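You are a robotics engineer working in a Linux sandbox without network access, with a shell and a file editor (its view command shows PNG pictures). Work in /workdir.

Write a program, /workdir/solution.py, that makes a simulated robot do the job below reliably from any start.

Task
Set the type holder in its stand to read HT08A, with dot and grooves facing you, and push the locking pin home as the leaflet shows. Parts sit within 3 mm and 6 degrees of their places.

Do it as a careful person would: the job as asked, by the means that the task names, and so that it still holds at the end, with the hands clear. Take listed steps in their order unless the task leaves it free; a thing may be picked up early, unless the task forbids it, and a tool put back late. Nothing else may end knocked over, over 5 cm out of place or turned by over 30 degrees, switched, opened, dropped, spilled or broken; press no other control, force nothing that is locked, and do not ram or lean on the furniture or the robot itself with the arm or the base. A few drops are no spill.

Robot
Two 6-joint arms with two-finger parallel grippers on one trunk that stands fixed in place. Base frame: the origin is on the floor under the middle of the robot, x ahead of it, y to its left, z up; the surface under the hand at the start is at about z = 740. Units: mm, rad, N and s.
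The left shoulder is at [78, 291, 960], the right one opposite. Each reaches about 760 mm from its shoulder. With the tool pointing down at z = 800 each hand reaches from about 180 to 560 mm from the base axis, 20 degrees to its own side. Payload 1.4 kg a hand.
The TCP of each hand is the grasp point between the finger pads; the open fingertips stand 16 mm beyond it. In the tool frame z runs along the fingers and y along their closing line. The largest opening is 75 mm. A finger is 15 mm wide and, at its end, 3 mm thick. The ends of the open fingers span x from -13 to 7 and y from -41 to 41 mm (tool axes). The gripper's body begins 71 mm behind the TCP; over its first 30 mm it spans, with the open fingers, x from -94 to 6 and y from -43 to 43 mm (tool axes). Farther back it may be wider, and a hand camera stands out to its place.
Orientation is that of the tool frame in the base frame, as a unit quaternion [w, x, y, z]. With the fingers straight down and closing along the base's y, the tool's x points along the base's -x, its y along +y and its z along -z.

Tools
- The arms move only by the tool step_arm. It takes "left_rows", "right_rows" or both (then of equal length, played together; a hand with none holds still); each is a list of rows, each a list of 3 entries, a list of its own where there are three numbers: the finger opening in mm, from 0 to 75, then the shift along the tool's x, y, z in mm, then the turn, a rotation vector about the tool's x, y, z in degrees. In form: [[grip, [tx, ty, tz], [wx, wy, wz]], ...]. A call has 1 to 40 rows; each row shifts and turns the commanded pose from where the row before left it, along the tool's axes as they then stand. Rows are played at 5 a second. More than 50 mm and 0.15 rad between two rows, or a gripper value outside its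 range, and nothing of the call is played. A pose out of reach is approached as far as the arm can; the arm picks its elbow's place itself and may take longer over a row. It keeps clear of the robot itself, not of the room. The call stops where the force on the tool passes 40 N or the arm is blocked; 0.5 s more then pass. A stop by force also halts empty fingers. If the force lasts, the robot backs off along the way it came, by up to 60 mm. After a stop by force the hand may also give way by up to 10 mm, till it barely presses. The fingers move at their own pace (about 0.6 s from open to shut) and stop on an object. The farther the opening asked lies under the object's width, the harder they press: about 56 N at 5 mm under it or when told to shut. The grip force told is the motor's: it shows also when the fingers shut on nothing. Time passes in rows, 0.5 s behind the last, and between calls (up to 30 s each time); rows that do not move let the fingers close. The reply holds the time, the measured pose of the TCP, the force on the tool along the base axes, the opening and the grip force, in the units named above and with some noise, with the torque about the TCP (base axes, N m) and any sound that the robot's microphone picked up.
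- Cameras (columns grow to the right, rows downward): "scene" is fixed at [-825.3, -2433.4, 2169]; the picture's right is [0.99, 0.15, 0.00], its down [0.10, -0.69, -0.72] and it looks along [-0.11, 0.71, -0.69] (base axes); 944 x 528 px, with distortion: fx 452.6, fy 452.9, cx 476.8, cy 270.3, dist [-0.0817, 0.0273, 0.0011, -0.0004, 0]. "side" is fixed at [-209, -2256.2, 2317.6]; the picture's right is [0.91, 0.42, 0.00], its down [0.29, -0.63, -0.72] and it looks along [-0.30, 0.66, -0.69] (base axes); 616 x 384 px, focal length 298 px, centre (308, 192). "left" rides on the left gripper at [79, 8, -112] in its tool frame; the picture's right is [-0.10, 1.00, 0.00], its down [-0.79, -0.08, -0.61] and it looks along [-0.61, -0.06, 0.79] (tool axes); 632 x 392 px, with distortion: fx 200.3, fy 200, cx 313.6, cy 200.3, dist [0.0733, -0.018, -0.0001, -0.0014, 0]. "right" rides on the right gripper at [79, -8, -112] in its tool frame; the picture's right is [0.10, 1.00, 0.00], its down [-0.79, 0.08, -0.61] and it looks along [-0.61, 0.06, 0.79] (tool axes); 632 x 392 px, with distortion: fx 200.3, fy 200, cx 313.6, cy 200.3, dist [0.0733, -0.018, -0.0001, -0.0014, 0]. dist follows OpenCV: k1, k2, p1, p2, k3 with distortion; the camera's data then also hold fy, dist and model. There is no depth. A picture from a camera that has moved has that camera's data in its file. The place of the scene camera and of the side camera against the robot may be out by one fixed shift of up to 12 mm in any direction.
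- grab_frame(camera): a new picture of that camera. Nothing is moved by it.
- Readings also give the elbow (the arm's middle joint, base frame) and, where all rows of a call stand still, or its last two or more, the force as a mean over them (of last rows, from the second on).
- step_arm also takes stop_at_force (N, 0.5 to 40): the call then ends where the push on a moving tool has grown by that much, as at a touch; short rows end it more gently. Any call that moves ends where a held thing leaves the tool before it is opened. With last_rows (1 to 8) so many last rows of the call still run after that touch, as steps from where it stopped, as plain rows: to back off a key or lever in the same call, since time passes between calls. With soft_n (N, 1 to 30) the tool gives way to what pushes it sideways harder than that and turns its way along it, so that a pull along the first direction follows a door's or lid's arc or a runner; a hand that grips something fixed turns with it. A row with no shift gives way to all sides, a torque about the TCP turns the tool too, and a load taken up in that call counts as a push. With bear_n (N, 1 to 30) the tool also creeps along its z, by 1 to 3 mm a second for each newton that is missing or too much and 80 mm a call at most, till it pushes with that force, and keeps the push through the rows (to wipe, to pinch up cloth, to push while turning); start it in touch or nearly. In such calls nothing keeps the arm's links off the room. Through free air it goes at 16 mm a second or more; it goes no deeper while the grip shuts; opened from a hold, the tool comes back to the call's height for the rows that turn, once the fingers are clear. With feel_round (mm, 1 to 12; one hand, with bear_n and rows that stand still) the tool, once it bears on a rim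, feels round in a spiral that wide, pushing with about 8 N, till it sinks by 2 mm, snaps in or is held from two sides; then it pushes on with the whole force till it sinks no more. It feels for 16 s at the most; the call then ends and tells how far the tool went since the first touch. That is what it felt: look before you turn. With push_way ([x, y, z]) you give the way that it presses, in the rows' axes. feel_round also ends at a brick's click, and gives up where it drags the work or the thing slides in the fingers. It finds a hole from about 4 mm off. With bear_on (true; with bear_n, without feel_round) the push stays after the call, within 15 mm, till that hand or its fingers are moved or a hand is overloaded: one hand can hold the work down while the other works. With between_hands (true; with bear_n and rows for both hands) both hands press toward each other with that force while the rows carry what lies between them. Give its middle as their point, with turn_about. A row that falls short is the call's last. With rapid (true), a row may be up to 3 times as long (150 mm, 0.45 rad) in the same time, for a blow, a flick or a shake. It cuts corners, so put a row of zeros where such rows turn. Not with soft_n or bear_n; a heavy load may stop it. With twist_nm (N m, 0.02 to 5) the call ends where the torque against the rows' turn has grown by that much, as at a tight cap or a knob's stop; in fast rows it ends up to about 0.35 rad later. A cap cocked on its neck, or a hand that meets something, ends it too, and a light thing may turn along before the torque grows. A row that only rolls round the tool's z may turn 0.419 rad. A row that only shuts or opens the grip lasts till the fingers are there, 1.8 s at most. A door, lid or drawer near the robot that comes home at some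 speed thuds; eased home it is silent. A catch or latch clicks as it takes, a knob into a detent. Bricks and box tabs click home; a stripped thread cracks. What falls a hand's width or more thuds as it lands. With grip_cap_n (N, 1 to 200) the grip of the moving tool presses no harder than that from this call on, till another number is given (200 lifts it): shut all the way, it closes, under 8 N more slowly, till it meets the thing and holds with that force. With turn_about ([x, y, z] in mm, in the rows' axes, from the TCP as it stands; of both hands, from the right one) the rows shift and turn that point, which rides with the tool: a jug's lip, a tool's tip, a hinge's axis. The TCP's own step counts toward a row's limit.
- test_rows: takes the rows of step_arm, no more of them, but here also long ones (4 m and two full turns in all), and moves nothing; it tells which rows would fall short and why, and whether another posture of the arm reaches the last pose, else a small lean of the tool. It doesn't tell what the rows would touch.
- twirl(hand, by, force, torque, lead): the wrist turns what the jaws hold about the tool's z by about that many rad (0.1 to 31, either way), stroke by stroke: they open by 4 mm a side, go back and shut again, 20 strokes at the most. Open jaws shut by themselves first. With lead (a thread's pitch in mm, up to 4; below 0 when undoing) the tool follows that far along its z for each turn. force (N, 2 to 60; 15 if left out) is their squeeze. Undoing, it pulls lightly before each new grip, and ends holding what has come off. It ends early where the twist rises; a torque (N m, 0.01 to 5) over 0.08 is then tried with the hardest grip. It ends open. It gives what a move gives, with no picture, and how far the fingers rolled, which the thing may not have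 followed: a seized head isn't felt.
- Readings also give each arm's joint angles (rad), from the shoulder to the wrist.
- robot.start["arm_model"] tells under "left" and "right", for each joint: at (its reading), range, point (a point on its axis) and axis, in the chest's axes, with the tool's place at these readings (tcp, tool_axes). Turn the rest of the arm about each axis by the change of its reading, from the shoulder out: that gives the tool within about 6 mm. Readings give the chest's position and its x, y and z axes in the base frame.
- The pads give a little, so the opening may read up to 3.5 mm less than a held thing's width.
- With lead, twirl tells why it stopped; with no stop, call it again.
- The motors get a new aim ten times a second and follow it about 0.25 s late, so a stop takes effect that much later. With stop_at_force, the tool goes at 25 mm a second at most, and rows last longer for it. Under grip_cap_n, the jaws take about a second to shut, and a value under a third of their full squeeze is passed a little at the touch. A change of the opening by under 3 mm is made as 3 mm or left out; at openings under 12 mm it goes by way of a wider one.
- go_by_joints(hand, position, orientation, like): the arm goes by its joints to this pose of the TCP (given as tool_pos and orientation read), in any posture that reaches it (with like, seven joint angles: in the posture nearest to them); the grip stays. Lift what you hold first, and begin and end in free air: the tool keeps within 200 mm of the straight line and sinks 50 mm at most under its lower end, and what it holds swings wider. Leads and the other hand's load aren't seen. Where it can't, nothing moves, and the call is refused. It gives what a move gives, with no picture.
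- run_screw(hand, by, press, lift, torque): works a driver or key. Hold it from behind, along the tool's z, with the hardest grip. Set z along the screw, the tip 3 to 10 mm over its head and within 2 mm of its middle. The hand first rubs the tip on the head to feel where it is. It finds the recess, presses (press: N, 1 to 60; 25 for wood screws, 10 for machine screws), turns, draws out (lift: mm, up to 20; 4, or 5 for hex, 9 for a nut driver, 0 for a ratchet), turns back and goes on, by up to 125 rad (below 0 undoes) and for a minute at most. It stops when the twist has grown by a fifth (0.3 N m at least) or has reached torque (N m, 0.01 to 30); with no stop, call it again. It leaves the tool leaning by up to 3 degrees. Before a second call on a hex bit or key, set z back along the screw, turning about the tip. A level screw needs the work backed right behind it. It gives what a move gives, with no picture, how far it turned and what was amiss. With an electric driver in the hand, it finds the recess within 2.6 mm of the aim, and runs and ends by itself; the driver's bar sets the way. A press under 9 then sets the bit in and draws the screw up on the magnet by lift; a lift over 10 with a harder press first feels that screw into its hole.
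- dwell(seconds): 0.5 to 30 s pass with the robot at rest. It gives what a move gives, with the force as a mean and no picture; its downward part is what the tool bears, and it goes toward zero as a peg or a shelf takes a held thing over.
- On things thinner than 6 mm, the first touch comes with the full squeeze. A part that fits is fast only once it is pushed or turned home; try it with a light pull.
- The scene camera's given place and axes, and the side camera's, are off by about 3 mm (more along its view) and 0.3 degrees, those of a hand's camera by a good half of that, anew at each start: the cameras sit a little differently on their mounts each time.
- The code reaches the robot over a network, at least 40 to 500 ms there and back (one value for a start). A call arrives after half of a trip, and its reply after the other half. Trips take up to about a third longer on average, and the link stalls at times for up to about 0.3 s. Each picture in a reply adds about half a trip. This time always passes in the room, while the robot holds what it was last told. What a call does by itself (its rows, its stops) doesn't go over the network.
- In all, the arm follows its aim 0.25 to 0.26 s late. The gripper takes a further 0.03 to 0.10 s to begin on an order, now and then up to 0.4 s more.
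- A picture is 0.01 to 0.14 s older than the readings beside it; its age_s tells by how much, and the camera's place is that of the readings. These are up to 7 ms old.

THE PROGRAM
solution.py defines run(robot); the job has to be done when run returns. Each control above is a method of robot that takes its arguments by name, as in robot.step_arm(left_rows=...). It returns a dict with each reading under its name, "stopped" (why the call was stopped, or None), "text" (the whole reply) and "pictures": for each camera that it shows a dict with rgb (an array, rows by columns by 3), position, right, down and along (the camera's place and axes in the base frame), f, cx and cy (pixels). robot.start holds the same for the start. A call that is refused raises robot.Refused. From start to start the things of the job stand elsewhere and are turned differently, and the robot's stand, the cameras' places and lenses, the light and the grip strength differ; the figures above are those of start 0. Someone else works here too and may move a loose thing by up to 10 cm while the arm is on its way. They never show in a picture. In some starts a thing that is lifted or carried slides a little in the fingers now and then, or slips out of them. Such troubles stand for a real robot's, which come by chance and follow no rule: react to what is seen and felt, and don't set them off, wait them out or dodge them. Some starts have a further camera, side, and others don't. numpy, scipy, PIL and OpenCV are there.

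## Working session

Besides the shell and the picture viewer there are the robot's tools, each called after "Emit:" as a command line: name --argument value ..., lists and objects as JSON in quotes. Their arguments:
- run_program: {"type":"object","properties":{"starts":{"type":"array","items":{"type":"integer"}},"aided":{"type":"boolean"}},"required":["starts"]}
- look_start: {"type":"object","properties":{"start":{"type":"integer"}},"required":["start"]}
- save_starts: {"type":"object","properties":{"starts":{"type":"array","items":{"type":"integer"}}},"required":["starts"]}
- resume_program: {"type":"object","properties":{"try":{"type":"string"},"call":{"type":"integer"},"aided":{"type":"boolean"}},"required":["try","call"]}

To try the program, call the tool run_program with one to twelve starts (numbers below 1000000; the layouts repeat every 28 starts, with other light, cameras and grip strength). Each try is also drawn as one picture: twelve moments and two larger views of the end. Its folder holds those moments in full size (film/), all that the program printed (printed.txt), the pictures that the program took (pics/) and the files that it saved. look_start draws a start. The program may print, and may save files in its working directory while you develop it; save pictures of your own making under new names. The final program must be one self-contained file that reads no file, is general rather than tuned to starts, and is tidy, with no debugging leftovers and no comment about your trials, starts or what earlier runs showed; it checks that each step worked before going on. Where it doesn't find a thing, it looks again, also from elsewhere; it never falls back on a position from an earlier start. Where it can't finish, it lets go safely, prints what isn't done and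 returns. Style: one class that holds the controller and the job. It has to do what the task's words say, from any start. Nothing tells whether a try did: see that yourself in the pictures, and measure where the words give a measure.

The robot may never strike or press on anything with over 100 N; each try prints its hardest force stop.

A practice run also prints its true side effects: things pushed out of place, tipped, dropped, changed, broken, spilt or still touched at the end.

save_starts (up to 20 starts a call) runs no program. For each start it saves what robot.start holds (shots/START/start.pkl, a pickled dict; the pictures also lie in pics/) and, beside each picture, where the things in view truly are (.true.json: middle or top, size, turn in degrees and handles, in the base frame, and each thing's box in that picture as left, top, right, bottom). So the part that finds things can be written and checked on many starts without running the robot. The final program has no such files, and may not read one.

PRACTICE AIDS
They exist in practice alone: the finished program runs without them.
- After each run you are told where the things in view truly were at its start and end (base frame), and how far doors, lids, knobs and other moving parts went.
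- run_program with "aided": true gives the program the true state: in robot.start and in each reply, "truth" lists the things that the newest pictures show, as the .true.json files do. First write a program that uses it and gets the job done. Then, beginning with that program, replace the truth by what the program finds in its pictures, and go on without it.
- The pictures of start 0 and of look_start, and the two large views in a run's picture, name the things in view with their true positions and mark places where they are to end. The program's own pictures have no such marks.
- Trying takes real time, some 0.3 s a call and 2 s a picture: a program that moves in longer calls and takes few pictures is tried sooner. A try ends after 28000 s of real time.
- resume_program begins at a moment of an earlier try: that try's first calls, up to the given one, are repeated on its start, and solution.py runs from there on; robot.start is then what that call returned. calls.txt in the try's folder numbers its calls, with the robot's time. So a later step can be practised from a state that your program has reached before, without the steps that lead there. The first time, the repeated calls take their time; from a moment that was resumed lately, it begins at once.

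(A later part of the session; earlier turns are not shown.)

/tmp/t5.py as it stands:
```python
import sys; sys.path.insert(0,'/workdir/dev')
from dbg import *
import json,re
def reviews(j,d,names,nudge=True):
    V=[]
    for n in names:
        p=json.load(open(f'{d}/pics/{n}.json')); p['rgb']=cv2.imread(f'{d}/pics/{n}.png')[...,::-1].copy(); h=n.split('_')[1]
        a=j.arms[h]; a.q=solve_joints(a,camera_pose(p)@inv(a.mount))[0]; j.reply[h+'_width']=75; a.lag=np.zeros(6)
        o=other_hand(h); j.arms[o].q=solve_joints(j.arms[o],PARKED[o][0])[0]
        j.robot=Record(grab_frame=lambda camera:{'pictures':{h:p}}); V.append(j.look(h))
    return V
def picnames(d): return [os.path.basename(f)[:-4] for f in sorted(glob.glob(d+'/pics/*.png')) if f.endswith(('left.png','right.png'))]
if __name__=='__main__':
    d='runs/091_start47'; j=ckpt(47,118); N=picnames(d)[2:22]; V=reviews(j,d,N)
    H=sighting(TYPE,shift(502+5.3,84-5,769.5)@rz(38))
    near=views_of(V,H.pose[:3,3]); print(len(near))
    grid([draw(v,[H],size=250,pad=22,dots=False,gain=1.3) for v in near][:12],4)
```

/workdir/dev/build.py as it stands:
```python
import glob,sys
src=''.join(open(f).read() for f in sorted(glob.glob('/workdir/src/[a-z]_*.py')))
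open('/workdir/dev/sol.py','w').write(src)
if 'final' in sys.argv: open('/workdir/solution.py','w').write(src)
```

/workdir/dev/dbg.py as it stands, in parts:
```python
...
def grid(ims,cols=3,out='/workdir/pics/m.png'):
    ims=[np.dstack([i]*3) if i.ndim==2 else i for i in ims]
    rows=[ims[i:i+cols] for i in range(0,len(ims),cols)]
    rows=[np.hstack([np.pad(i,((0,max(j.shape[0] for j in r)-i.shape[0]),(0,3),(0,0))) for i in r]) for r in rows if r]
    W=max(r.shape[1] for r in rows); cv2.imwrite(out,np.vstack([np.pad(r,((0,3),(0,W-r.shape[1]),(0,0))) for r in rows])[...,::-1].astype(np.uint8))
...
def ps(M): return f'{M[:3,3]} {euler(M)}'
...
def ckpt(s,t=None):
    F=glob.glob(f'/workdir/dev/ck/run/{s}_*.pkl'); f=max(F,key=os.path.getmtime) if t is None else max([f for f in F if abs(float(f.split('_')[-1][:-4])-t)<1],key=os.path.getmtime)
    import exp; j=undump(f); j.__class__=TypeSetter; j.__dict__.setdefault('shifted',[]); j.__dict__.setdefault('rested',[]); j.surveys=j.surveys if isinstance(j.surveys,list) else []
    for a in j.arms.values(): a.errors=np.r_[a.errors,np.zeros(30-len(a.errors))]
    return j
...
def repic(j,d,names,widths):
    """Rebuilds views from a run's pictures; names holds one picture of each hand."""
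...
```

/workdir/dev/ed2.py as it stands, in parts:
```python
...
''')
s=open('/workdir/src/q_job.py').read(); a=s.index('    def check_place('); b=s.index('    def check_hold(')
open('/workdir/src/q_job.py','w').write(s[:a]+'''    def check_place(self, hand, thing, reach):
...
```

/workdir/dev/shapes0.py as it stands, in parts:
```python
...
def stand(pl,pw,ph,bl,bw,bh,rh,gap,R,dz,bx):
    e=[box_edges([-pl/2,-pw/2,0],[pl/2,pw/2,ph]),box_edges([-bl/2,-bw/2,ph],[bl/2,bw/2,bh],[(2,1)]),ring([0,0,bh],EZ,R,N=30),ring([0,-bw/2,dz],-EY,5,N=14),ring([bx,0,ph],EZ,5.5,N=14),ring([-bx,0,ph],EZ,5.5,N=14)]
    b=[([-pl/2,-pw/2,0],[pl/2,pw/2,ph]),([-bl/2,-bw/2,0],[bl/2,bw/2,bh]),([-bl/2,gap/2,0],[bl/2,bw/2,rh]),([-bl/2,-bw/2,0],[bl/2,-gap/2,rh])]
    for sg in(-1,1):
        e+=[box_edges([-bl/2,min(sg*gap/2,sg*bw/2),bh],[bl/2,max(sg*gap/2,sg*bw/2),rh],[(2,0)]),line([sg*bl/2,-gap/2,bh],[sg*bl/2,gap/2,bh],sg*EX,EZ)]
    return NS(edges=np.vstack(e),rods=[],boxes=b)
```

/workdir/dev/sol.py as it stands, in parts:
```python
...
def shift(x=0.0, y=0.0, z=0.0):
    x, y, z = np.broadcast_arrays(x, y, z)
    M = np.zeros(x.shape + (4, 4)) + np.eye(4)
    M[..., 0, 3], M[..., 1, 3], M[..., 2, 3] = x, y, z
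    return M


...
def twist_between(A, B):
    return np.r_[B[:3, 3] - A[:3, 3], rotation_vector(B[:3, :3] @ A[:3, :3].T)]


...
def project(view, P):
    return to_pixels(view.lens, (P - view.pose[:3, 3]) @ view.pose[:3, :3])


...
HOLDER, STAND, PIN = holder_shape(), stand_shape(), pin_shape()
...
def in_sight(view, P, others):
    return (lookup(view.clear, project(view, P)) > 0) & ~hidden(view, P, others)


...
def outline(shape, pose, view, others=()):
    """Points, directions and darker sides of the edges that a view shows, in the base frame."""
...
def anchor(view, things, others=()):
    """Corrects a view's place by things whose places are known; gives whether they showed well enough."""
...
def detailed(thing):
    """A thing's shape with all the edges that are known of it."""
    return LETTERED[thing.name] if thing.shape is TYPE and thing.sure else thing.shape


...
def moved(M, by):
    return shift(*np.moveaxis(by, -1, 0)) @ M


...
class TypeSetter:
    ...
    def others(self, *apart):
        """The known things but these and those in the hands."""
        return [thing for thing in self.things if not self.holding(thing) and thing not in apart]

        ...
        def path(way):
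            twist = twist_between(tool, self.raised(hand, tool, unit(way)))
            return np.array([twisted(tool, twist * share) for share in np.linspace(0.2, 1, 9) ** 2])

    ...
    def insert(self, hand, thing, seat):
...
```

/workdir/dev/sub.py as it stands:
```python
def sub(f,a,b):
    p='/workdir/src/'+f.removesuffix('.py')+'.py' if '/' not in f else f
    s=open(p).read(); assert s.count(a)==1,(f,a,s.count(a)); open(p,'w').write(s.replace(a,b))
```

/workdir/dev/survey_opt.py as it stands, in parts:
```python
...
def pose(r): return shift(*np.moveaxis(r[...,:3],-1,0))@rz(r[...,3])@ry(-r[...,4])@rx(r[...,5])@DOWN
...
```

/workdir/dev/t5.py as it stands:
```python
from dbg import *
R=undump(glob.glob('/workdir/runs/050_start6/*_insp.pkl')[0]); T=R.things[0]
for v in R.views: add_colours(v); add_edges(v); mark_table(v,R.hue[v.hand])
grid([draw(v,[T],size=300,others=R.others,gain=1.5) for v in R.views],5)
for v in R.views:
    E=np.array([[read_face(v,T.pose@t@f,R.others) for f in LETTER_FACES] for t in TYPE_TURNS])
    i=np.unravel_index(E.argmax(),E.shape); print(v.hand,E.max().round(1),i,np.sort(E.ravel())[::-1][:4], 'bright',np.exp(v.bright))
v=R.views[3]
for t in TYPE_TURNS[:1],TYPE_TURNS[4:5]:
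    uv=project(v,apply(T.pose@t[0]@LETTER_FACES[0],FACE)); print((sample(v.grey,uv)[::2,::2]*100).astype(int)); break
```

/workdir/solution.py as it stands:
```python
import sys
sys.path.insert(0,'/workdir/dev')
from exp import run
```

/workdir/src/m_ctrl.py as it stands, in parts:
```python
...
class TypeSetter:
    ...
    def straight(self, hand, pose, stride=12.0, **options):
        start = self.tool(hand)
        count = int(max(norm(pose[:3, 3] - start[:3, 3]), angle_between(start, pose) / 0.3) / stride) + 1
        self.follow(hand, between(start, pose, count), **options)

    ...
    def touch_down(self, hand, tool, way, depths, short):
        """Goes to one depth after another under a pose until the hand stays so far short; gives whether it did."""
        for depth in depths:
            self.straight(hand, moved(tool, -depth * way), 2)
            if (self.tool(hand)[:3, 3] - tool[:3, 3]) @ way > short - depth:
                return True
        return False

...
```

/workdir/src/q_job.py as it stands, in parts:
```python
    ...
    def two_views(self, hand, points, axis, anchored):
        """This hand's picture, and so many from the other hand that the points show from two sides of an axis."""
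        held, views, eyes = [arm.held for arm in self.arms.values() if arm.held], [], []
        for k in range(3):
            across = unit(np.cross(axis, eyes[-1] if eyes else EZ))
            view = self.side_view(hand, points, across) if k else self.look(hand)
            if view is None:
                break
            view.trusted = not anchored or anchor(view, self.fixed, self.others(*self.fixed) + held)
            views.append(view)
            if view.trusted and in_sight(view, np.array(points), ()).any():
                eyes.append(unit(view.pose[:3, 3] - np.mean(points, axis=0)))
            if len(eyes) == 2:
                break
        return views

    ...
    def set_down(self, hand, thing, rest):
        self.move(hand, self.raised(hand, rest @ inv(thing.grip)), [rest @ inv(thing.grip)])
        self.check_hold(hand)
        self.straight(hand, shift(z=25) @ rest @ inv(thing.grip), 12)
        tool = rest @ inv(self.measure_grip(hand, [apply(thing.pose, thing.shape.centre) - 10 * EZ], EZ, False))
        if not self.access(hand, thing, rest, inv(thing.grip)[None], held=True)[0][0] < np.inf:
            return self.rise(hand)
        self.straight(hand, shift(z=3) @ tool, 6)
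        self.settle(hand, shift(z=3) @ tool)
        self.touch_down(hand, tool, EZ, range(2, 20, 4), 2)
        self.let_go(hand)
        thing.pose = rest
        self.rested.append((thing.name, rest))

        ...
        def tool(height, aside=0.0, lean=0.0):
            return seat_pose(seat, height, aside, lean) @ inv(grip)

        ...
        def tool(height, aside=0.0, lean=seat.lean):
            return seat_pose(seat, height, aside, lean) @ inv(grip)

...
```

View /workdir/pics/m.png

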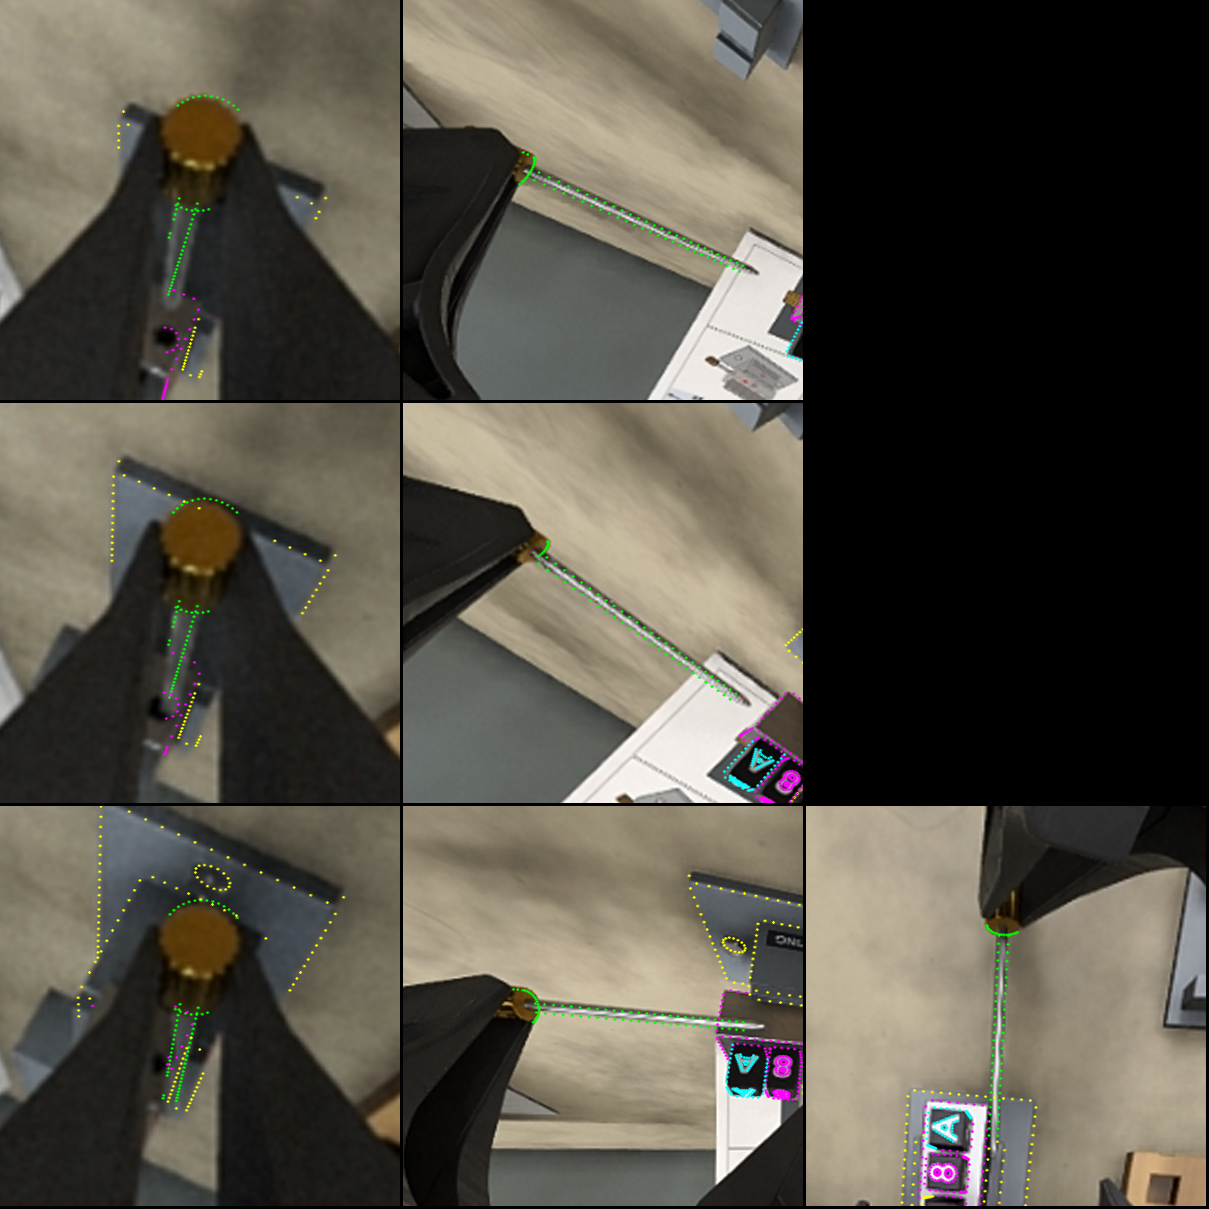

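```bash
cd /workdir && cat src/g_hold.py | sed -n 95,160p; sed -n 66,291p src/d_shape.py
```

```text
            for lean, bias in ((21.0, 5.8), (14.0, 4.2)) for back in (7, -7)]


def pin_seats(holder):
    return [Record(hole=holder @ shift(*PIN_HOLE) @ ry(90) @ rz(roll), foot=shift(-PIN_SHAFT) @ ry(90), low=0 * EX,
                   depth=90.0, least=87.5, lean=0.0, bias=0.0, hover=22.0, push=12.0, cost=0.0, hands=HANDS[1:])
            for roll in (0, -20, 20)]


def seat_pose(seat, height, aside=0.0, lean=0.0):
    """The part's pose with its foot so far out of the hole, moved and leaning towards its low point."""
    way = unit(seat.low)
    return (seat.hole @ shift(*(seat.low + aside * way + height * EZ))
            @ frame(rotation(np.cross(EZ, way) * np.radians(lean))) @ shift(*-seat.low) @ inv(seat.foot))


def in_bore(tip, depth, within):
    """Whether a pin, with its tip at this pose in the mouth's frame, is so deep and passes so near the middle."""
    return tip[2, 3] < -depth and tip[2, 2] > 0.8 and norm(apply(tip, -tip[2, 3] * EZ)[:2]) < within


def way_up(tools):
    """The steepest way up that the part between open fingers doesn't bar."""
    return unit(EZ - tools[..., :3, 1] * tools[..., 2:3, 1])


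def moved(M, by):
    return shift(*np.moveaxis(by, -1, 0)) @ M


def askew(tools, skews):
    """Tool poses turned, leant and pitched about their pads; closing fingers turn a loose part along."""
    pads = (shift(*np.moveaxis(tools[..., :3, 3] + PAD * tools[..., :3, 2], -1, 0))
            @ spin(2, np.arctan2(tools[..., 1, 1], tools[..., 0, 1])))
    return pads @ rz(skews[..., 0]) @ ry(skews[..., 1]) @ rx(skews[..., 2]) @ inv(pads) @ tools


def crowding(room, barred=np.inf):
    """The cost of having only so much room."""
    return np.where(room > 1, 6 / (1 + np.maximum(room, 1)), barred + 3 * (1 - room))


def alike(poses, pose):
    return (norm(poses[:, :3, 3] - pose[:3, 3]) < 15) & (angle_between(poses, pose) < 25)


def cheapest_chain(start, efforts, prices, weak, finish):
    """The costs of the best way over one to three rests, and those rests.

    Costs are by hand and grasp: start to pick the part up, efforts to reach it at each rest, weak for the hold and
    finish to seat it. Without finish the way ends at its first rest."""
    onward, worth = finish, prices
    for _ in range(0 if finish is None else 3):
        worth = prices + REGRASP + np.min(efforts + (weak + onward), axis=(1, 2))
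        onward = np.minimum(finish, np.min(efforts + worth[:, None, None], axis=0))
    chain = [np.argmin(np.min(start + efforts, axis=(1, 2)) + worth)]
    while finish is not None and len(chain) < 3:
        side, k = np.unravel_index(np.argmin(efforts[chain[-1]] + weak + onward), finish.shape)
        if finish[side, k] <= onward[side, k]:
            break
        chain.append(np.argmin(efforts[:, side, k] + worth))
    return start + efforts[chain[0]] + worth[chain[0]], chain


def title(name):
    return f"type {name}" if len(name) == 1 else name


def holder_shape():
    head = (-HEAD_HALF - [0, 0, 13.5], HEAD_HALF - [0, 0, 13.5])
    edges = [box_edges(*head, gap=3.5), ring([0, -13.5, -11], -EY, 5), ring(PIN_HOLE, EX, 4)]
    for slot in range(-2, 3):
        for out in (EX, EY, -EX, -EY):
            middle, half = slot * SLOT_PITCH * EX + SLOT_HALF * out, SLOT_HALF * np.cross(EZ, out)
            edges.append(edge(middle - half, middle + half, EZ, EZ, -out, 3.5))
    return make_shape(edges, [head, ((-9, -9, -HOLDER_HEIGHT), (9, 9, -27))],
                      [((0, 0, -62), (0, 0, -29), SHANK_RADIUS, 0)], hiding=1)


def stand_shape():
    plate, body = ((-61.5, -36.5, 0), (61.5, 36.5, PLATE)), ((-34, -21.5, PLATE), (34, 21.5, SEAT))
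    rails = [((-34, y, SEAT), (34, y + 7.5, RAILS)) for y in (-21.5, 14)]
    edges = [box_edges(*plate, [(2, 0)], gap=5), box_edges(*body, [(2, 1)], gap=4),
             ring(SEAT * EZ, EZ, 9.55, dark=True), ring([0, -21.5, 35.3], -EY, 5)]
    edges += [box_edges(*rail, [(2, 0)], gap=5) for rail in rails]
    for side in (-1, 1):
        edges += [edge([34 * side, -14, SEAT], [34 * side, 14, SEAT], side * EX, EZ, gap=4),
                  ring([50 * side, 0, PLATE + 1], EZ, 5.5)]
    bolts = [((x - 6, -6, PLATE), (x + 6, 6, PLATE + 5)) for x in (-50, 50)]
    return make_shape(edges, [plate, body, *rails, *bolts], hiding=4)


def pin_shape():
    head = ((0, -7, -7), (PIN_HEAD, 7, 7))
    return make_shape([ring(0 * EX, -EX, 7, rim=True, dark=True), ring(PIN_HEAD * EX, EX, 7, rim=True, dark=True)],
                      [((0, -5, -5), (PIN_HEAD, 5, 5)), head, ((-PIN_SHAFT, -2.5, -2.5), (0, 2.5, 2.5))],
                      [((-84, 0, 0), (-1, 0, 0), 1.9, -1), ((0, 0, 0), (PIN_HEAD, 0, 0), 7.0, 1)], hiding=1)


TYPE = make_shape([box_edges(-TYPE_HALF, TYPE_HALF, dark=True)], [(-TYPE_HALF, TYPE_HALF)])
HOLDER, STAND, PIN = holder_shape(), stand_shape(), pin_shape()
TYPE_BLOCK, HOLDER_BLOCK = block_shape(176, 84, 16), block_shape(68, 68, 38)


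def behind(P, eye, boxes):
    """Which points a box hides from the eye."""
    way = eye - P
    way = np.where(np.abs(way) < 1e-6, 1e-6, way)
    a, b = (boxes[:, None, 0] + 0.3 - P) / way, (boxes[:, None, 1] - 0.3 - P) / way
    enter, leave = np.minimum(a, b).max(axis=2), np.maximum(a, b).min(axis=2)
    return np.any((leave > np.maximum(enter, 0)) & (enter < 1), axis=0)


def hidden(view, P, things):
    covered = np.zeros(P.shape[:-1], bool)
    for thing in things:
        back = inv(thing.pose)
        covered.ravel()[behind(apply(back, P.reshape(-1, 3)), apply(back, view.pose[:3, 3]), thing.shape.hiding)] = True
    return covered


def in_sight(view, P, others):
    return (lookup(view.clear, project(view, P)) > 0) & ~hidden(view, P, others)


def facing(edges, eye):
    """Which edge samples show to the eye(s); those of a dark thing only on its outline."""
    toward = unit(eye[..., None, :] - edges[:, 0])
    first, second = np.sum(toward * edges[:, 2], axis=-1), np.sum(toward * edges[:, 3], axis=-1)
    outline_only = edges[:, 4].any(axis=1) & np.any(edges[:, 2] != edges[:, 3], axis=1)
    return np.where(outline_only, first * second < 0, np.maximum(first, second) > 0.12)


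def outline(shape, pose, view, others=()):
    """Points, directions and darker sides of the edges that a view shows, in the base frame."""
    eye = apply(inv(pose), view.pose[:3, 3])
    edges = [shape.edges[facing(shape.edges, eye)]]
    for a, b, radius, dark in shape.rods:
        axis = edge(a, b, EZ, EZ, gap=3.0 if dark < 1 else 1.3)
        across = eye - a - axis[0, 1] * ((eye - a) @ axis[0, 1])
        near = min(radius / norm(across), 1)
        for side in (-1, 1):
            out = near * unit(across) + side * np.sqrt(1 - near ** 2) * np.cross(axis[0, 1], unit(across))
            edges.append(axis + np.outer((radius, 0, 0, 0, -dark), out))
    edges = np.vstack(edges)
    edges = edges[~behind(edges[:, 0], eye, shape.hiding)]
    P = apply(pose, edges[:, 0])
    seen = in_sight(view, P, others)
    return P[seen], edges[seen, 1] @ pose[:3, :3].T, edges[seen, 4] @ pose[:3, :3].T


def silhouette(view, things, grow=0):
    mask = np.zeros_like(view.clear)
    for thing in things:
        for box in thing.shape.boxes:
            fill_hull(mask, project(view, apply(thing.pose, box_skin(*box, 30.0))))
    return dilate(mask, 2 * grow + 1)


# ---------------------------------------------------------------- fitting shapes to pictures

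DARK_SIDE = np.array([(0.6, 0.6, 0.6), (0.6, 0.6, -1.2)])  # a dark thing has less light or, if it shines, less yellow


def add_edges(view):
    """The picture's grain, and its edge directions as doubled angles, sharp and blurred."""
    view.smooth = blur(view.rgb, 0.6)
    view.grain = 3 + 3 * np.median(norm(view.smooth[:170:2, 2::2] - view.smooth[:170:2, 1:-1:2]))
    dv, du = np.gradient(view.smooth, axis=(0, 1))
    uu, vv, uv = (np.sum(a * b, axis=2) for a, b in ((du, du), (dv, dv), (du, dv)))
    power = uu + vv
    field = np.dstack([vv - uu, -2 * uv]) / (np.maximum(power, 2 * blur(power, 1.5)) + view.grain ** 2)[..., None]
    field = (field * view.clear[..., None]).astype(np.float32)
    view.fields = [field, blur(field, 1.5)]


def fit_for(shape, views):
    """The views to fit a shape in. For the pin they show blue over red: brass dark, steel light and no shadows."""
    if shape is not PIN:
        return views
    for view in views:
        if view.tinted is None:
            smooth = blur(view.rgb, 0.7) + 5
            view.tinted = Record(lens=view.lens, clear=view.clear,
                                 rgb=np.dstack([150 * np.minimum(smooth[..., 2] / smooth[..., 0], 1.3)] * 3))
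            add_edges(view.tinted)
        view.tinted.pose = view.pose
    return [view.tinted for view in views]


def doubled(along):
    along = unit(along)
    return np.stack([along[..., 0] ** 2 - along[..., 1] ** 2, 2 * along[..., 0] * along[..., 1]], axis=-1)


def outlines(things, view, others=()):
    parts = [outline(detailed(t), t.pose, view, [o for o in (*things, *others) if o is not t]) for t in things]
    return [np.vstack(column) for column in zip(*parts)]


def best_offset(things, views, offsets, others=()):
    """The offset that lays the things' edges best on those of the pictures."""
    total = np.zeros(len(offsets))
    for view in views:
        P, directions, _ = outlines(things, view, others)
        if len(P):
            along = doubled(project(view, P + 0.5 * directions) - project(view, P))
            total += np.sum(sample(view.fields[0], project(view, P + offsets[:, None])) * along, axis=(1, 2))
    return offsets[np.argmax(total * (1 - 0.15 * (norm(offsets) / norm(offsets).max()) ** 2))]


def across_view(view, point, reach, step=0.7):
    """Offsets of a point at right angles to the line of sight."""
    sight = unit(point - view.pose[:3, 3])
    u = unit(np.cross(sight, view.pose[:3, 0]))
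    steps = np.arange(-round(reach / step), round(reach / step) + 1) * step
    return lattice(steps, steps) @ np.array([u, np.cross(sight, u)])


def find_edges(view, P, directions, darker, reach):
    """For each sample: the picture's normal, the way along it to the edge, the edge's weight."""
    uv = project(view, P)
    along = unit(project(view, P + 0.5 * directions) - uv)
    normal = along[:, ::-1] * [-1, 1]
    steps = np.arange(-reach - 1, reach + 1.01, 0.5)
    across = uv[:, None] + normal[:, None] * steps[:, None]
    profile = sum(sample(view.smooth, across + k * along[:, None], cv2.INTER_CUBIC) for k in (-0.7, 0.7)) / 2
    slope = profile[:, 2:] - profile[:, :-2]
    sense = np.sign(np.sum((project(view, P + darker) - uv) * normal, axis=1))[:, None]
    darkening = np.max(-sense[..., None] * slope @ DARK_SIDE.T, axis=2, initial=0)
    strength = np.where(darker.any(axis=1)[:, None], darkening, norm(slope))
    inner, steps = strength[:, 1:-1], steps[2:-2]
    peaks = (inner >= strength[:, :-2]) & (inner > strength[:, 2:])
    merit = peaks * inner / (inner + 2 * view.grain) * np.exp(-(steps / reach) ** 2)
    best, rows = merit.argmax(axis=1), np.arange(len(P))
    peak = strength[rows, best + 1]
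    offset = steps[best] + np.clip(0.5 * peak_offset(strength[rows, best], peak, strength[rows, best + 2]), -0.3, 0.3)
    return normal, offset, (merit.max(axis=1) > 0) * peak ** 2 / (peak ** 2 + view.grain ** 2)


def spread(move, degrees, axes=np.eye(4)):
    """The information matrix of a pose known within so many mm and degrees along some axes."""
    R = np.kron(np.eye(2), axes[:3, :3])
    return R @ np.diag(1 / np.r_[np.ones(3) * move, np.ones(3) * np.radians(degrees)] ** 2) @ R.T


LOOSE, RESTING = spread(10, 12), spread((10, 10, 0.5), (0.3, 0.3, 12))


def fit(things, views, prior=LOOSE, start=(0, 0, 0), reaches=(4, 3, 2, 2, 1.5, 1.5), others=(), wobble=0.5):
    """The twist that lays things, moved as one, on the pictures' edges; the share and number of edge samples.

    wobble is the expected shift (pixels) of each picture as a whole."""
    x, agreement = np.r_[start, 0.0, 0.0, 0.0], 0.0
    for reach in reaches:
        H, g = prior, -prior @ x
        moved = twisted(things[0].pose, x)
        placed = [sighting(detailed(t), moved @ inv(things[0].pose) @ t.pose) for t in things]
        agreeing, total = 0.0, 10.0
        for view in views:
            P, directions, darker = outlines(placed, view, others)
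            if len(P) < 6:
                continue
            normal, offset, weight = find_edges(view, P, directions, darker, reach)
            agreeing, total = agreeing + np.sum(weight * np.exp(-offset ** 2)), total + len(P)
            uv = project(view, P)
            slope = np.stack([np.sum((project(view, P + 0.5 * d) - uv) * normal, axis=1) * 2 for d in np.eye(3)], 1)
            J = np.c_[slope, np.cross(P - moved[:3, 3], slope), normal]
            weight = weight / (1 + (offset / (0.3 * reach)) ** 2) / 0.6 ** 2
            A, b = J.T @ (weight[:, None] * J), J.T @ (weight * offset)
            own = A[:6, 6:] @ np.linalg.inv(A[6:, 6:] + np.eye(2) / wobble ** 2)
            H, g = H + A[:6, :6] - own @ A[6:, :6], g + b[:6] - own @ b[6:]
        x, agreement = x + np.linalg.solve(H, g), agreeing / total
    return x, agreement, total


def refit(thing, views, prior=LOOSE, offsets=None, others=(), **options):
    views = fit_for(thing.shape, views)
    start = (0, 0, 0) if offsets is None else best_offset([thing], views, offsets, others)
    x, thing.agreement, thing.samples = fit([thing], views, prior, start, others=others, **options)
    thing.pose = twisted(thing.pose, x)
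    return thing


def anchor(view, things, others=()):
    """Corrects a view's place by things whose places are known; gives whether they showed well enough."""
    start = best_offset(things, [view], across_view(view, things[0].pose[:3, 3], 8), others)
    x, view.agreement, samples = fit(things, [view], spread(2, 0.4), start, (2, 2, 1.5, 1.5), others, wobble=0.01)
    if view.agreement < 0.25 or samples < 70:
        return False
    view.pose = things[0].pose @ inv(twisted(things[0].pose, x)) @ view.pose
    return True
```

```bash
cd /workdir && ls runs/099_start63/pics | grep png | tail -32 | tr '\n' ' '; sed -n 476,520p runs/099_start63/calls.txt | grep grab | tr '\n' ' '; cat src/b_cam.py | sed -n 95,203p
```

```text
478_left.png 480_left.png 493_left.png 495_right.png 497_left.png 498_right.png 512_left.png 516_left.png 519_right.png 521_right.png 534_right.png 536_left.png 538_right.png 540_left.png 563_right.png 566_left.png 569_left.png 576_right.png 578_left.png 581_left.png 586_right.png 589_left.png 602_right.png 604_right.png 620_right.png 622_left.png 624_right.png 626_left.png 647_right.png 649_left.png 665_right.png 669_right.png 483 963.9 s grab_frame 485 968.6 s grab_frame 487 971.3 s grab_frame 489 974.0 s grab_frame 511 1007.9 s grab_frame 514 1012.1 s grab_frame 517 1017.9 s grab_frame     by_joint = jacobian(frames, view.pose[:3, 3])
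    by_mount = np.kron(np.eye(2), view.pose[:3, :3])
    by_base = np.eye(6)
    by_base[:3, 3:] = -skew(view.pose[:3, 3] - arm.links[0])
    return np.hstack([by_joint, by_mount, by_joint * view.load, by_joint * view.lag, by_base]), by_joint


@lru_cache(maxsize=1)
def ground_grid(cell):
    x, y = np.meshgrid(np.arange(120, 750, cell), np.arange(-330, 470, cell), indexing="ij")
    return np.stack([x, y, np.full_like(x, TABLE)], axis=-1).astype(np.float32)


def table_grain(view, cell):
    """The mottle of the table's top as a view shows it, on a grid, and the share of each patch that shows."""
    ground, eye = ground_grid(cell), view.pose[:3, 3]
    uv = project(view, ground)
    mask = (lookup(view.table, uv) * (norm(ground - eye) < 2.2 * (eye[2] - TABLE))).astype(np.float32)
    shade = sample(view.shade, uv) * mask
    fine, coarse = (blur(shade, s) / (blur(mask, s) + 1e-4) for s in (0.8, 4))
    return Record(cell=cell, mottle=np.clip(fine - coarse, -0.04, 0.04) * mask, mask=mask,
                  cover=cv2.blur(mask, (2 * PATCH + 1,) * 2))


def table_map(views, cell=1.5):
    """The grain of the whole table."""
    mottle, count = 0, 0
    for view in views:
        grain = table_grain(view, cell)
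        mottle, count = mottle + grain.mottle, count + grain.mask
    return Record(cell=cell, mottle=mottle / np.maximum(count, 1),
                  cover=cv2.blur(np.minimum(count, 1), (2 * PATCH + 1,) * 2))


def match_grains(first, second, reach, step):
    """Where patches of the first grain lie in it and in the second."""
    ground, rim, pairs = ground_grid(first.cell), PATCH + reach, []
    spots = rim + step * np.argwhere(first.cover[rim:-rim:step, rim:-rim:step] > 0.8)
    for a, b in spots[second.cover[spots[:, 0], spots[:, 1]] > 0.6]:
        score = cv2.matchTemplate(second.mottle[a - rim:a + rim + 1, b - rim:b + rim + 1],
                                  first.mottle[a - PATCH:a + PATCH + 1, b - PATCH:b + PATCH + 1], cv2.TM_CCORR_NORMED)
        _, best, _, (v, u) = cv2.minMaxLoc(score)
        if best > 0.65 and 0 < u < 2 * reach and 0 < v < 2 * reach:
            off = [u + peak_offset(*score[u - 1:u + 2, v]) - reach, v + peak_offset(*score[u, v - 1:v + 2]) - reach, 0]
            pairs.append([ground[a, b], ground[a, b] + first.cell * np.array(off)])
    return np.swapaxes(np.reshape(pairs, (-1, 2, 3)), 0, 1)


def match_table(views, reach, cell, step):
    """Rows (view, view, ray, ray) that meet on the same spot of the table's top."""
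    grains, matches = [table_grain(view, cell) for view in views], []
    for i, j in combinations(range(len(views)), 2):
        seen = [apply(inv(views[k].pose), P) for k, P in zip((i, j), match_grains(grains[i], grains[j], reach, step))]
        matches.append(np.c_[np.tile([i, j], (len(seen[0]), 1)), seen[0], seen[1]])
    return np.vstack(matches)


def landing(poses, ray):
    """Where rays of cameras at these poses meet the table, and the derivatives by the cameras' twists."""
    d = (poses[..., :3, :3] @ ray[..., None])[..., 0]
    way = d * ((TABLE - poses[..., 2, 3]) / d[:, 2])[:, None]
    along = np.eye(2, 3) - (d[:, :2] / d[:, 2:])[:, :, None] * EZ
    return (poses[..., :3, 3] + way)[:, :2], np.concatenate([along, -along @ skew(way)], axis=2)


def align(view, table):
    """Corrects a view's place by the map of the table's grain."""
    reckoned, x, prior = view.pose, np.zeros(6), spread(3, 0.7)
    for reach, step, sigma in ((10, 16, 3.0), (4, 12, 1.0)):
        seen, mapped = match_grains(table_grain(view, table.cell), table, reach, step)
        ray = apply(inv(view.pose), seen)
        for _ in range(6 if len(seen) > 3 else 0):
            at, J = landing(view.pose, ray)
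            miss = at - mapped[:, :2]
            weight, J = np.repeat(1 / (sigma ** 2 + 2 * norm(miss) ** 2), 2), J.reshape(-1, 6)
            x -= np.linalg.solve(J.T @ (weight[:, None] * J) + prior, J.T @ (weight * miss.ravel()) + prior @ x)
            view.pose = twisted(reckoned, x)


def adjust_errors(arms, views, matches, sigma):
    """Fits the arms' errors to the matches, which miss by about sigma (mm)."""
    n, count = len(matches), len(views)
    first, second = matches[:, 0].astype(int), matches[:, 1].astype(int)
    usual = np.r_[USUAL_ERRORS, USUAL_ERRORS, np.zeros(6 * count)]
    prior = 1 / np.r_[ERROR_SPREAD, ERROR_SPREAD, np.tile(JOINT_SCATTER, count)] ** 2
    columns = np.c_[first[:, None] * 6 + np.arange(6), second[:, None] * 6 + np.arange(6)]
    for _ in range(8):
        chain = np.zeros((6 * count, len(prior)))
        for i, view in enumerate(views):
            rows, k = slice(6 * i, 6 * i + 6), 30 * HANDS.index(view.hand)
            chain[rows, k:k + 30], chain[rows, 60 + 6 * i:66 + 6 * i] = place_view(arms[view.hand], view)
        poses = np.array([view.pose for view in views])
        (a, Ja), (b, Jb) = landing(poses[first], matches[:, 2:5]), landing(poses[second], matches[:, 5:8])
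        height = (poses[first, 2, 3] + poses[second, 2, 3] - 2 * TABLE)[:, None]
        scale = 540 / height / sigma
        miss = (a - b) * scale
        J = np.concatenate([Ja, -Jb], axis=2) * scale[:, :, None]
        J[:, :, [2, 8]] -= (miss / height)[:, :, None]
        J = sparse.csr_matrix((J.ravel(), (np.repeat(np.arange(2 * n), 12), np.repeat(columns, 2, 0).ravel())),
                              shape=(2 * n, 6 * count))
        weight = np.repeat(1 / (1 + norm(miss) ** 2), 2)
        x = np.concatenate([arms[hand].errors for hand in HANDS] + [view.scatter for view in views])
        H = chain.T @ (J.T @ sparse.diags(weight) @ J).toarray() @ chain + np.diag(prior)
        x -= np.linalg.solve(H, chain.T @ (J.T @ (weight * miss.ravel())) + prior * (x - usual))
        arms["left"].errors, arms["right"].errors = x[:30], x[30:60]
        for view, scatter in zip(views, x[60:].reshape(-1, 6)):
            view.scatter = scatter
    for view in views:
        place_view(arms[view.hand], view)
```

```bash
cd /workdir && cat > /tmp/a.py <<'E'
import sys; sys.path.insert(0,'/workdir/dev'); sys.path.insert(0,'/tmp')
from t5 import *
j=ckpt(63,932); d='runs/099_start63'
pin=j.parts['pin']
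V=repic(j,d,['538_right','540_left'],{'right':12.3,'left':75})
v=V[0]; 
print('holder vs stand',twist_between(j.stand.pose@shift(z=SEAT+27),j.parts['holder'].pose)*[1,1,1,57,57,57], ps(j.stand.pose), ps(j.parts['holder'].pose))
def full(v,things,k=3,box=(190,440,60,330)):
    im=cv2.resize(v.rgb,None,fx=k,fy=k,interpolation=cv2.INTER_CUBIC)
    im=np.clip(255*(im/255.)**0.75,0,255).astype(np.uint8)
    for t,col in zip(things,[(255,255,0),(255,0,255)]+[(0,255,255)]*9):
        for p in project(v,outline(detailed(t),t.pose,v,[o for o in things if o is not t])[0]): cv2.circle(im,tuple(int(x) for x in ((p+.5)*k-.5)*16),14,col,-1,cv2.LINE_AA,4)
    return im[box[2]*k:box[3]*k,box[0]*k:box[1]*k]
ims=[full(v,j.fixed,5,(250,380,130,300))]
b=v.pose; print(anchor(v,j.fixed,j.others(*j.fixed,pin)),v.agreement,twist_between(b,v.pose)*[1,1,1,57,57,57]); ims.append(full(v,j.fixed,5,(250,380,130,300)))
grid(ims,2)
E
python3 /tmp/a.py
```

```text
holder vs stand [ 0.29  0.19  0.71 -0.02 -0.62 -0.27] [570.83 145.14 739.44] [ -0.     0.06 -90.4 ] [571.12 145.25 815.65] [  0.62   0.05 -90.67]
True 0.4527548758133972 [ 2.1  -0.68  1.14 -0.03  0.49 -0.04]
```

View /workdir/pics/m.png

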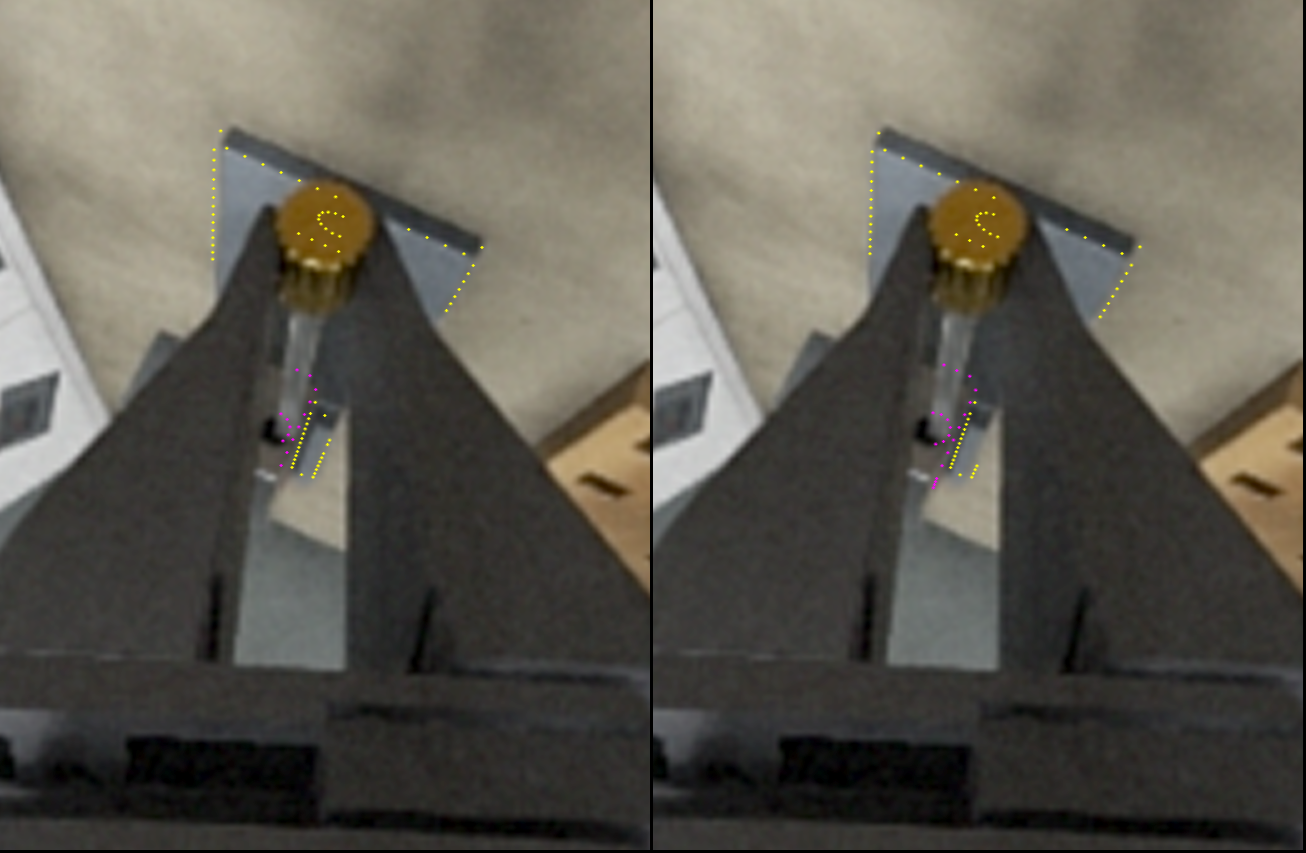

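```bash
cd /workdir && cat > /tmp/e.py <<'E'
import sys; sys.path.insert(0,'dev')
from sub import sub
sub('src/q_job.py','''        held, views, eyes = [arm.held for arm in self.arms.values() if arm.held], [], []
''','''        held, views, eyes = [arm.held for arm in self.arms.values() if arm.held], [], []
        end_on = anchored and self.arms[hand].held.shape is PIN  # then this hand's picture tells little
''')
sub('src/q_job.py','''            if view.trusted and in_sight(view, np.array(points), ()).any():''',
'''            if view.trusted and in_sight(view, np.array(points), ()).any() and (k or not end_on):''')
sub('src/m_ctrl.py','''        """Goes to one depth after another under a pose until the hand stays so far short; gives whether it did."""
        for depth in depths:
            self.straight(hand, moved(tool, -depth * way), 2)
            if (self.tool(hand)[:3, 3] - tool[:3, 3]) @ way > short - depth:
                return True
''','''        """Goes to one depth after another under a pose till the hand stays short or presses; gives whether it did."""
        for depth in depths:
            self.straight(hand, moved(tool, -depth * way), 2)
            if (self.tool(hand)[:3, 3] - tool[:3, 3]) @ way > short - depth or way @ self.reply[hand + "_ft_force"] > 15:
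                return True
''')
sub('src/q_job.py','range(2, 20, 4), 2)','range(2, 20, 3), 2)')
E
python3 /tmp/e.py; python3 dev/build.py; awk 'length>120' src/*.py; for s in 63 64 65 67 68; do ./L $s 'CK pin|bore'; done
```

```text
            if (self.tool(hand)[:3, 3] - tool[:3, 3]) @ way > short - depth or way @ self.reply[hand + "_ft_force"] > 15:
runs/099_start63
[465 t932] == CK pin
[517 t1018]   bore False calls 27 [-6.4 -2.3 -21.1]
[519 t1024] == CK pin
[529 t1048] == CK pin
[547 t1080] == CK pin
[594 t1158]   bore True calls 21 [-1.3 -0.2 -15.5]
runs/099_start64
[369 t801] == CK pin
[399 t863] == CK pin
[443 t939]   bore True calls 21 [-2.4 -0.3 -19.3]
runs/099_start65
[389 t745] == CK pin
[440 t826]   bore True calls 26 [0.5 0.7 -14.4]
runs/100_start67
[308 t634] == CK pin
[336 t690] == CK pin
[381 t761]   bore True calls 22 [-1.3 -0.4 -14.8]
runs/100_start68
[556 t1174] == CK pin
[608 t1254]   bore True calls 27 [-0.9 0.3 -15.8]
```

```bash
cd /workdir && cat > /tmp/e.py <<'E'
import sys; sys.path.insert(0,'dev')
from sub import sub
sub('src/m_ctrl.py','''            if (self.tool(hand)[:3, 3] - tool[:3, 3]) @ way > short - depth or way @ self.reply[hand + "_ft_force"] > 15:
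''','''            height, press = way @ (self.tool(hand) - tool)[:3, 3], way @ self.reply[hand + "_ft_force"]
            if height > short - depth or press > 15:
''')
E
python3 /tmp/e.py; python3 dev/build.py; awk 'length>120' src/*.py
```

```text
(no output)
```

Emit:
resume_program --try "099_start63" --call 465

```text
start 63: the program ran to its end; ended at 1050 s after 62 calls; force stops 0; side effects: none; picture: runs/103_start63/film.png
truly, at the start (base frame, mm): type holder middle [494.0, 80.0, 758.0], turned 48.0 degrees; figure eight type middle [521.0, 254.0, 761.0], turned 82.0 degrees; letter a type middle [508.0, 294.0, 761.0], turned -108.0 degrees; letter h type middle [510.0, 181.0, 747.0], turned 88.0 degrees; figure zero type middle [346.0, 123.0, 761.0], turned 161.0 degrees; letter t type middle [366.0, 315.0, 761.0], turned 8.0 degrees; locking pin middle [372.0, 11.0, 745.0], turned -72.0 degrees; letter x type middle [415.0, 178.0, 767.0], turned -94.0 degrees; letter v type middle [416.0, 270.0, 767.0], turned -91.0 degrees; medium collet middle [415.0, -165.0, 760.0], turned -90.0 degrees; letter m type middle [462.0, 223.0, 767.0], turned -91.0 degrees; type block middle [438.0, 201.0, 748.0], turned -91.0 degrees; pin rest middle [450.0, 5.0, 752.0], turned -90.0 degrees; small collet middle [415.0, -230.0, 760.0], turned -90.0 degrees; chuck body middle [505.0, -168.0, 779.0], turned -90.0 degrees; large collet middle [415.0, -295.0, 760.0], turned -90.0 degrees
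truly, at the end (base frame, mm): type holder middle [570.0, 151.0, 784.0], turned -90.0 degrees; figure eight type middle [570.0, 133.0, 818.0], turned -90.0 degrees; letter a type middle [570.0, 117.0, 818.0], turned -90.0 degrees; letter h type middle [569.0, 184.0, 818.0], turned -89.0 degrees; figure zero type middle [570.0, 151.0, 818.0], turned -90.0 degrees; letter t type middle [570.0, 167.0, 818.0], turned -90.0 degrees; locking pin middle [563.0, 140.0, 805.0], turned -90.0 degrees; knurled nut middle [420.0, -375.0, 752.0], turned -90.0 degrees; large collet middle [415.0, -295.0, 760.0], turned -90.0 degrees; letter v type middle [416.0, 270.0, 767.0], turned -91.0 degrees; small collet middle [415.0, -230.0, 760.0], turned -90.0 degrees; letter x type middle [415.0, 178.0, 767.0], turned -94.0 degrees; letter m type middle [462.0, 224.0, 767.0], turned -90.0 degrees; type block middle [438.0, 201.0, 748.0], turned -91.0 degrees; medium collet middle [415.0, -165.0, 760.0], turned -90.0 degrees; chuck body middle [505.0, -168.0, 779.0], turned -90.0 degrees
```

Emit:
resume_program --try "099_start65" --call 389

```text
start 65: the program ran to its end; ended at 881 s after 80 calls; force stops 0; side effects: none; picture: runs/104_start65/film.png
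truly, at the start (base frame, mm): type holder middle [585.0, 57.0, 773.0], turned 51.0 degrees; figure eight type middle [327.0, -11.0, 761.0], turned -52.0 degrees; letter a type middle [470.0, 218.0, 761.0], turned -74.0 degrees; letter h type middle [415.0, -121.0, 761.0], turned -100.0 degrees; figure zero type middle [436.0, 321.0, 761.0], turned -59.0 degrees; letter t type middle [630.0, 192.0, 761.0], turned 34.0 degrees; locking pin middle [366.0, 203.0, 757.0], turned -164.0 degrees; large collet middle [365.0, -345.0, 760.0], turned -90.0 degrees; knurled nut middle [370.0, -425.0, 752.0], turned -90.0 degrees; small collet middle [365.0, -280.0, 760.0], turned -90.0 degrees; letter v type middle [296.0, 180.0, 767.0], turned -73.0 degrees; medium collet middle [365.0, -215.0, 760.0], turned -90.0 degrees; letter m type middle [353.0, 150.0, 767.0], turned -73.0 degrees; chuck body middle [455.0, -218.0, 779.0], turned -90.0 degrees; letter x type middle [323.0, 92.0, 767.0], turned -73.0 degrees; type block middle [338.0, 121.0, 748.0], turned -73.0 degrees
truly, at the end (base frame, mm): type holder middle [520.0, 101.0, 784.0], turned -90.0 degrees; figure eight type middle [520.0, 84.0, 818.0], turned -90.0 degrees; letter a type middle [520.0, 67.0, 818.0], turned -90.0 degrees; letter h type middle [520.0, 135.0, 818.0], turned -91.0 degrees; figure zero type middle [520.0, 101.0, 818.0], turned -91.0 degrees; letter t type middle [520.0, 118.0, 818.0], turned -90.0 degrees; locking pin middle [513.0, 90.0, 805.0], turned -90.0 degrees; large collet middle [365.0, -345.0, 760.0], turned -90.0 degrees; knurled nut middle [370.0, -425.0, 752.0], turned -90.0 degrees; small collet middle [365.0, -280.0, 760.0], turned -90.0 degrees; letter v type middle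 [296.0, 180.0, 767.0], turned -73.0 degrees; medium collet middle [365.0, -215.0, 760.0], turned -90.0 degrees; letter m type middle [353.0, 150.0, 767.0], turned -73.0 degrees; chuck body middle [455.0, -218.0, 779.0], turned -90.0 degrees; type block middle [338.0, 121.0, 748.0], turned -73.0 degrees; letter x type middle [322.0, 92.0, 767.0], turned -73.0 degrees
```

Emit:
resume_program --try "100_start68" --call 556

```text
start 68: the program ran to its end; ended at 1290 s after 69 calls; force stops 0; side effects: none; picture: runs/105_start68/film.png
truly, at the start (base frame, mm): type holder middle [476.0, 131.0, 773.0], turned 76.0 degrees; figure eight type middle [573.0, -98.0, 761.0], turned 38.0 degrees; letter a type middle [306.0, 62.0, 761.0], turned -70.0 degrees; letter h type middle [346.0, -47.0, 761.0], turned -171.0 degrees; figure zero type middle [413.0, -14.0, 761.0], turned 162.0 degrees; letter t type middle [494.0, -57.0, 761.0], turned -123.0 degrees; locking pin middle [354.0, -210.0, 745.0], turned -145.0 degrees; letter x type middle [367.0, 77.0, 767.0], turned -90.0 degrees; pin rest middle [381.0, -133.0, 752.0], turned -80.0 degrees; letter v type middle [367.0, 169.0, 767.0], turned -90.0 degrees; medium collet middle [365.0, -265.0, 760.0], turned -90.0 degrees; letter m type middle [413.0, 123.0, 767.0], turned -90.0 degrees; type block middle [390.0, 100.0, 748.0], turned -90.0 degrees; chuck body middle [455.0, -268.0, 779.0], turned -90.0 degrees; small collet middle [365.0, -330.0, 760.0], turned -90.0 degrees; chuck body middle [525.0, -268.0, 779.0], turned -90.0 degrees
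truly, at the end (base frame, mm): type holder middle [520.0, 51.0, 784.0], turned -90.0 degrees; figure eight type middle [520.0, 34.0, 818.0], turned -90.0 degrees; letter a type middle [520.0, 16.0, 818.0], turned -91.0 degrees; letter h type middle [520.0, 84.0, 818.0], turned -90.0 degrees; figure zero type middle [519.0, 51.0, 818.0], turned -90.0 degrees; letter t type middle [520.0, 68.0, 818.0], turned -90.0 degrees; locking pin middle [513.0, 39.0, 805.0], turned -90.0 degrees; large collet middle [365.0, -395.0, 760.0], turned -90.0 degrees; small collet middle [365.0, -330.0, 760.0], turned -90.0 degrees; medium collet middle [365.0, -265.0, 760.0], turned -90.0 degrees; knurled nut middle [370.0, -475.0, 752.0], turned -90.0 degrees; chuck body middle [455.0, -268.0, 779.0], turned -90.0 degrees; letter v type middle [367.0, 169.0, 767.0], turned -90.0 degrees; chuck body middle [525.0, -268.0, 779.0], turned -90.0 degrees; chuck block middle [525.0, -268.0, 755.0], turned -90.0 degrees; letter m type middle [413.0, 123.0, 767.0], turned -90.0 degrees
```

```bash
cd /workdir && for s in 63 65 68; do ./L $s 'grip|bore|!!'; done
```

```text
runs/103_start63
[487 t972]   grip w12.3 a0.47 anch 0.52 0.66 0.68 slip [1.6 1.2 -2.2 0.2 0.9 0.3] corr [0.4 -1.8 -0.6 0.1 -0.1 0.0]
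[494 t986]   grip w12.3 a0.50 anch 0.54 0.70 0.70 slip [-0.1 -0.8 -0.6 0.1 0.3 0.2] corr [-0.7 -0.0 -0.3 0.3 -0.1 -0.0]
[509 t1012]   grip w12.3 a0.54 anch 0.64 0.70 0.72 slip [0.2 0.4 0.2 -0.1 0.8 -0.2] corr [0.3 -0.9 -1.4 0.1 -0.6 0.1]
[509 t1012]   bore True calls 14 [-0.5 0.7 -19.3]
runs/104_start65
[412 t789]   grip w12.2 a0.48 anch 0.73 0.46 0.51 slip [-0.1 0.6 2.2 -0.4 1.6 -0.7] corr [1.1 -0.9 -1.9 0.0 0.2 0.5]
[420 t801]   grip w12.2 a0.53 anch 0.70 0.49 0.51 slip [-1.0 0.2 -0.0 0.2 0.3 0.3] corr [-0.1 0.1 -1.0 0.0 0.0 0.3]
[451 t846]   grip w12.3 a0.41 anch 0.67 0.49 0.69 slip [-0.1 -0.2 1.5 0.3 -0.8 0.6] corr [1.3 0.2 -2.7 0.0 0.3 0.5]
[451 t846]   bore True calls 29 [-1.4 -1.2 -17.9]
runs/105_start68
[578 t1210]   grip w12.2 a0.74 anch 0.35 0.63 0.74 slip [2.8 0.4 4.2 0.0 -1.6 0.2] corr [0.0 0.4 -2.5 0.2 -0.1 0.2]
[586 t1221]   grip w12.2 a0.76 anch 0.33 0.59 0.76 slip [-0.6 -1.0 -0.5 -0.0 0.6 -0.1] corr [1.1 1.6 -1.9 0.1 0.0 0.1]
[606 t1252]   grip w12.2 a0.59 anch 0.38 0.62 0.78 slip [1.2 1.3 -1.6 0.1 -2.4 0.9] corr [1.6 1.0 -1.9 0.1 0.2 0.1]
[606 t1252]   bore True calls 18 [3.3 2.4 -17.6]
```

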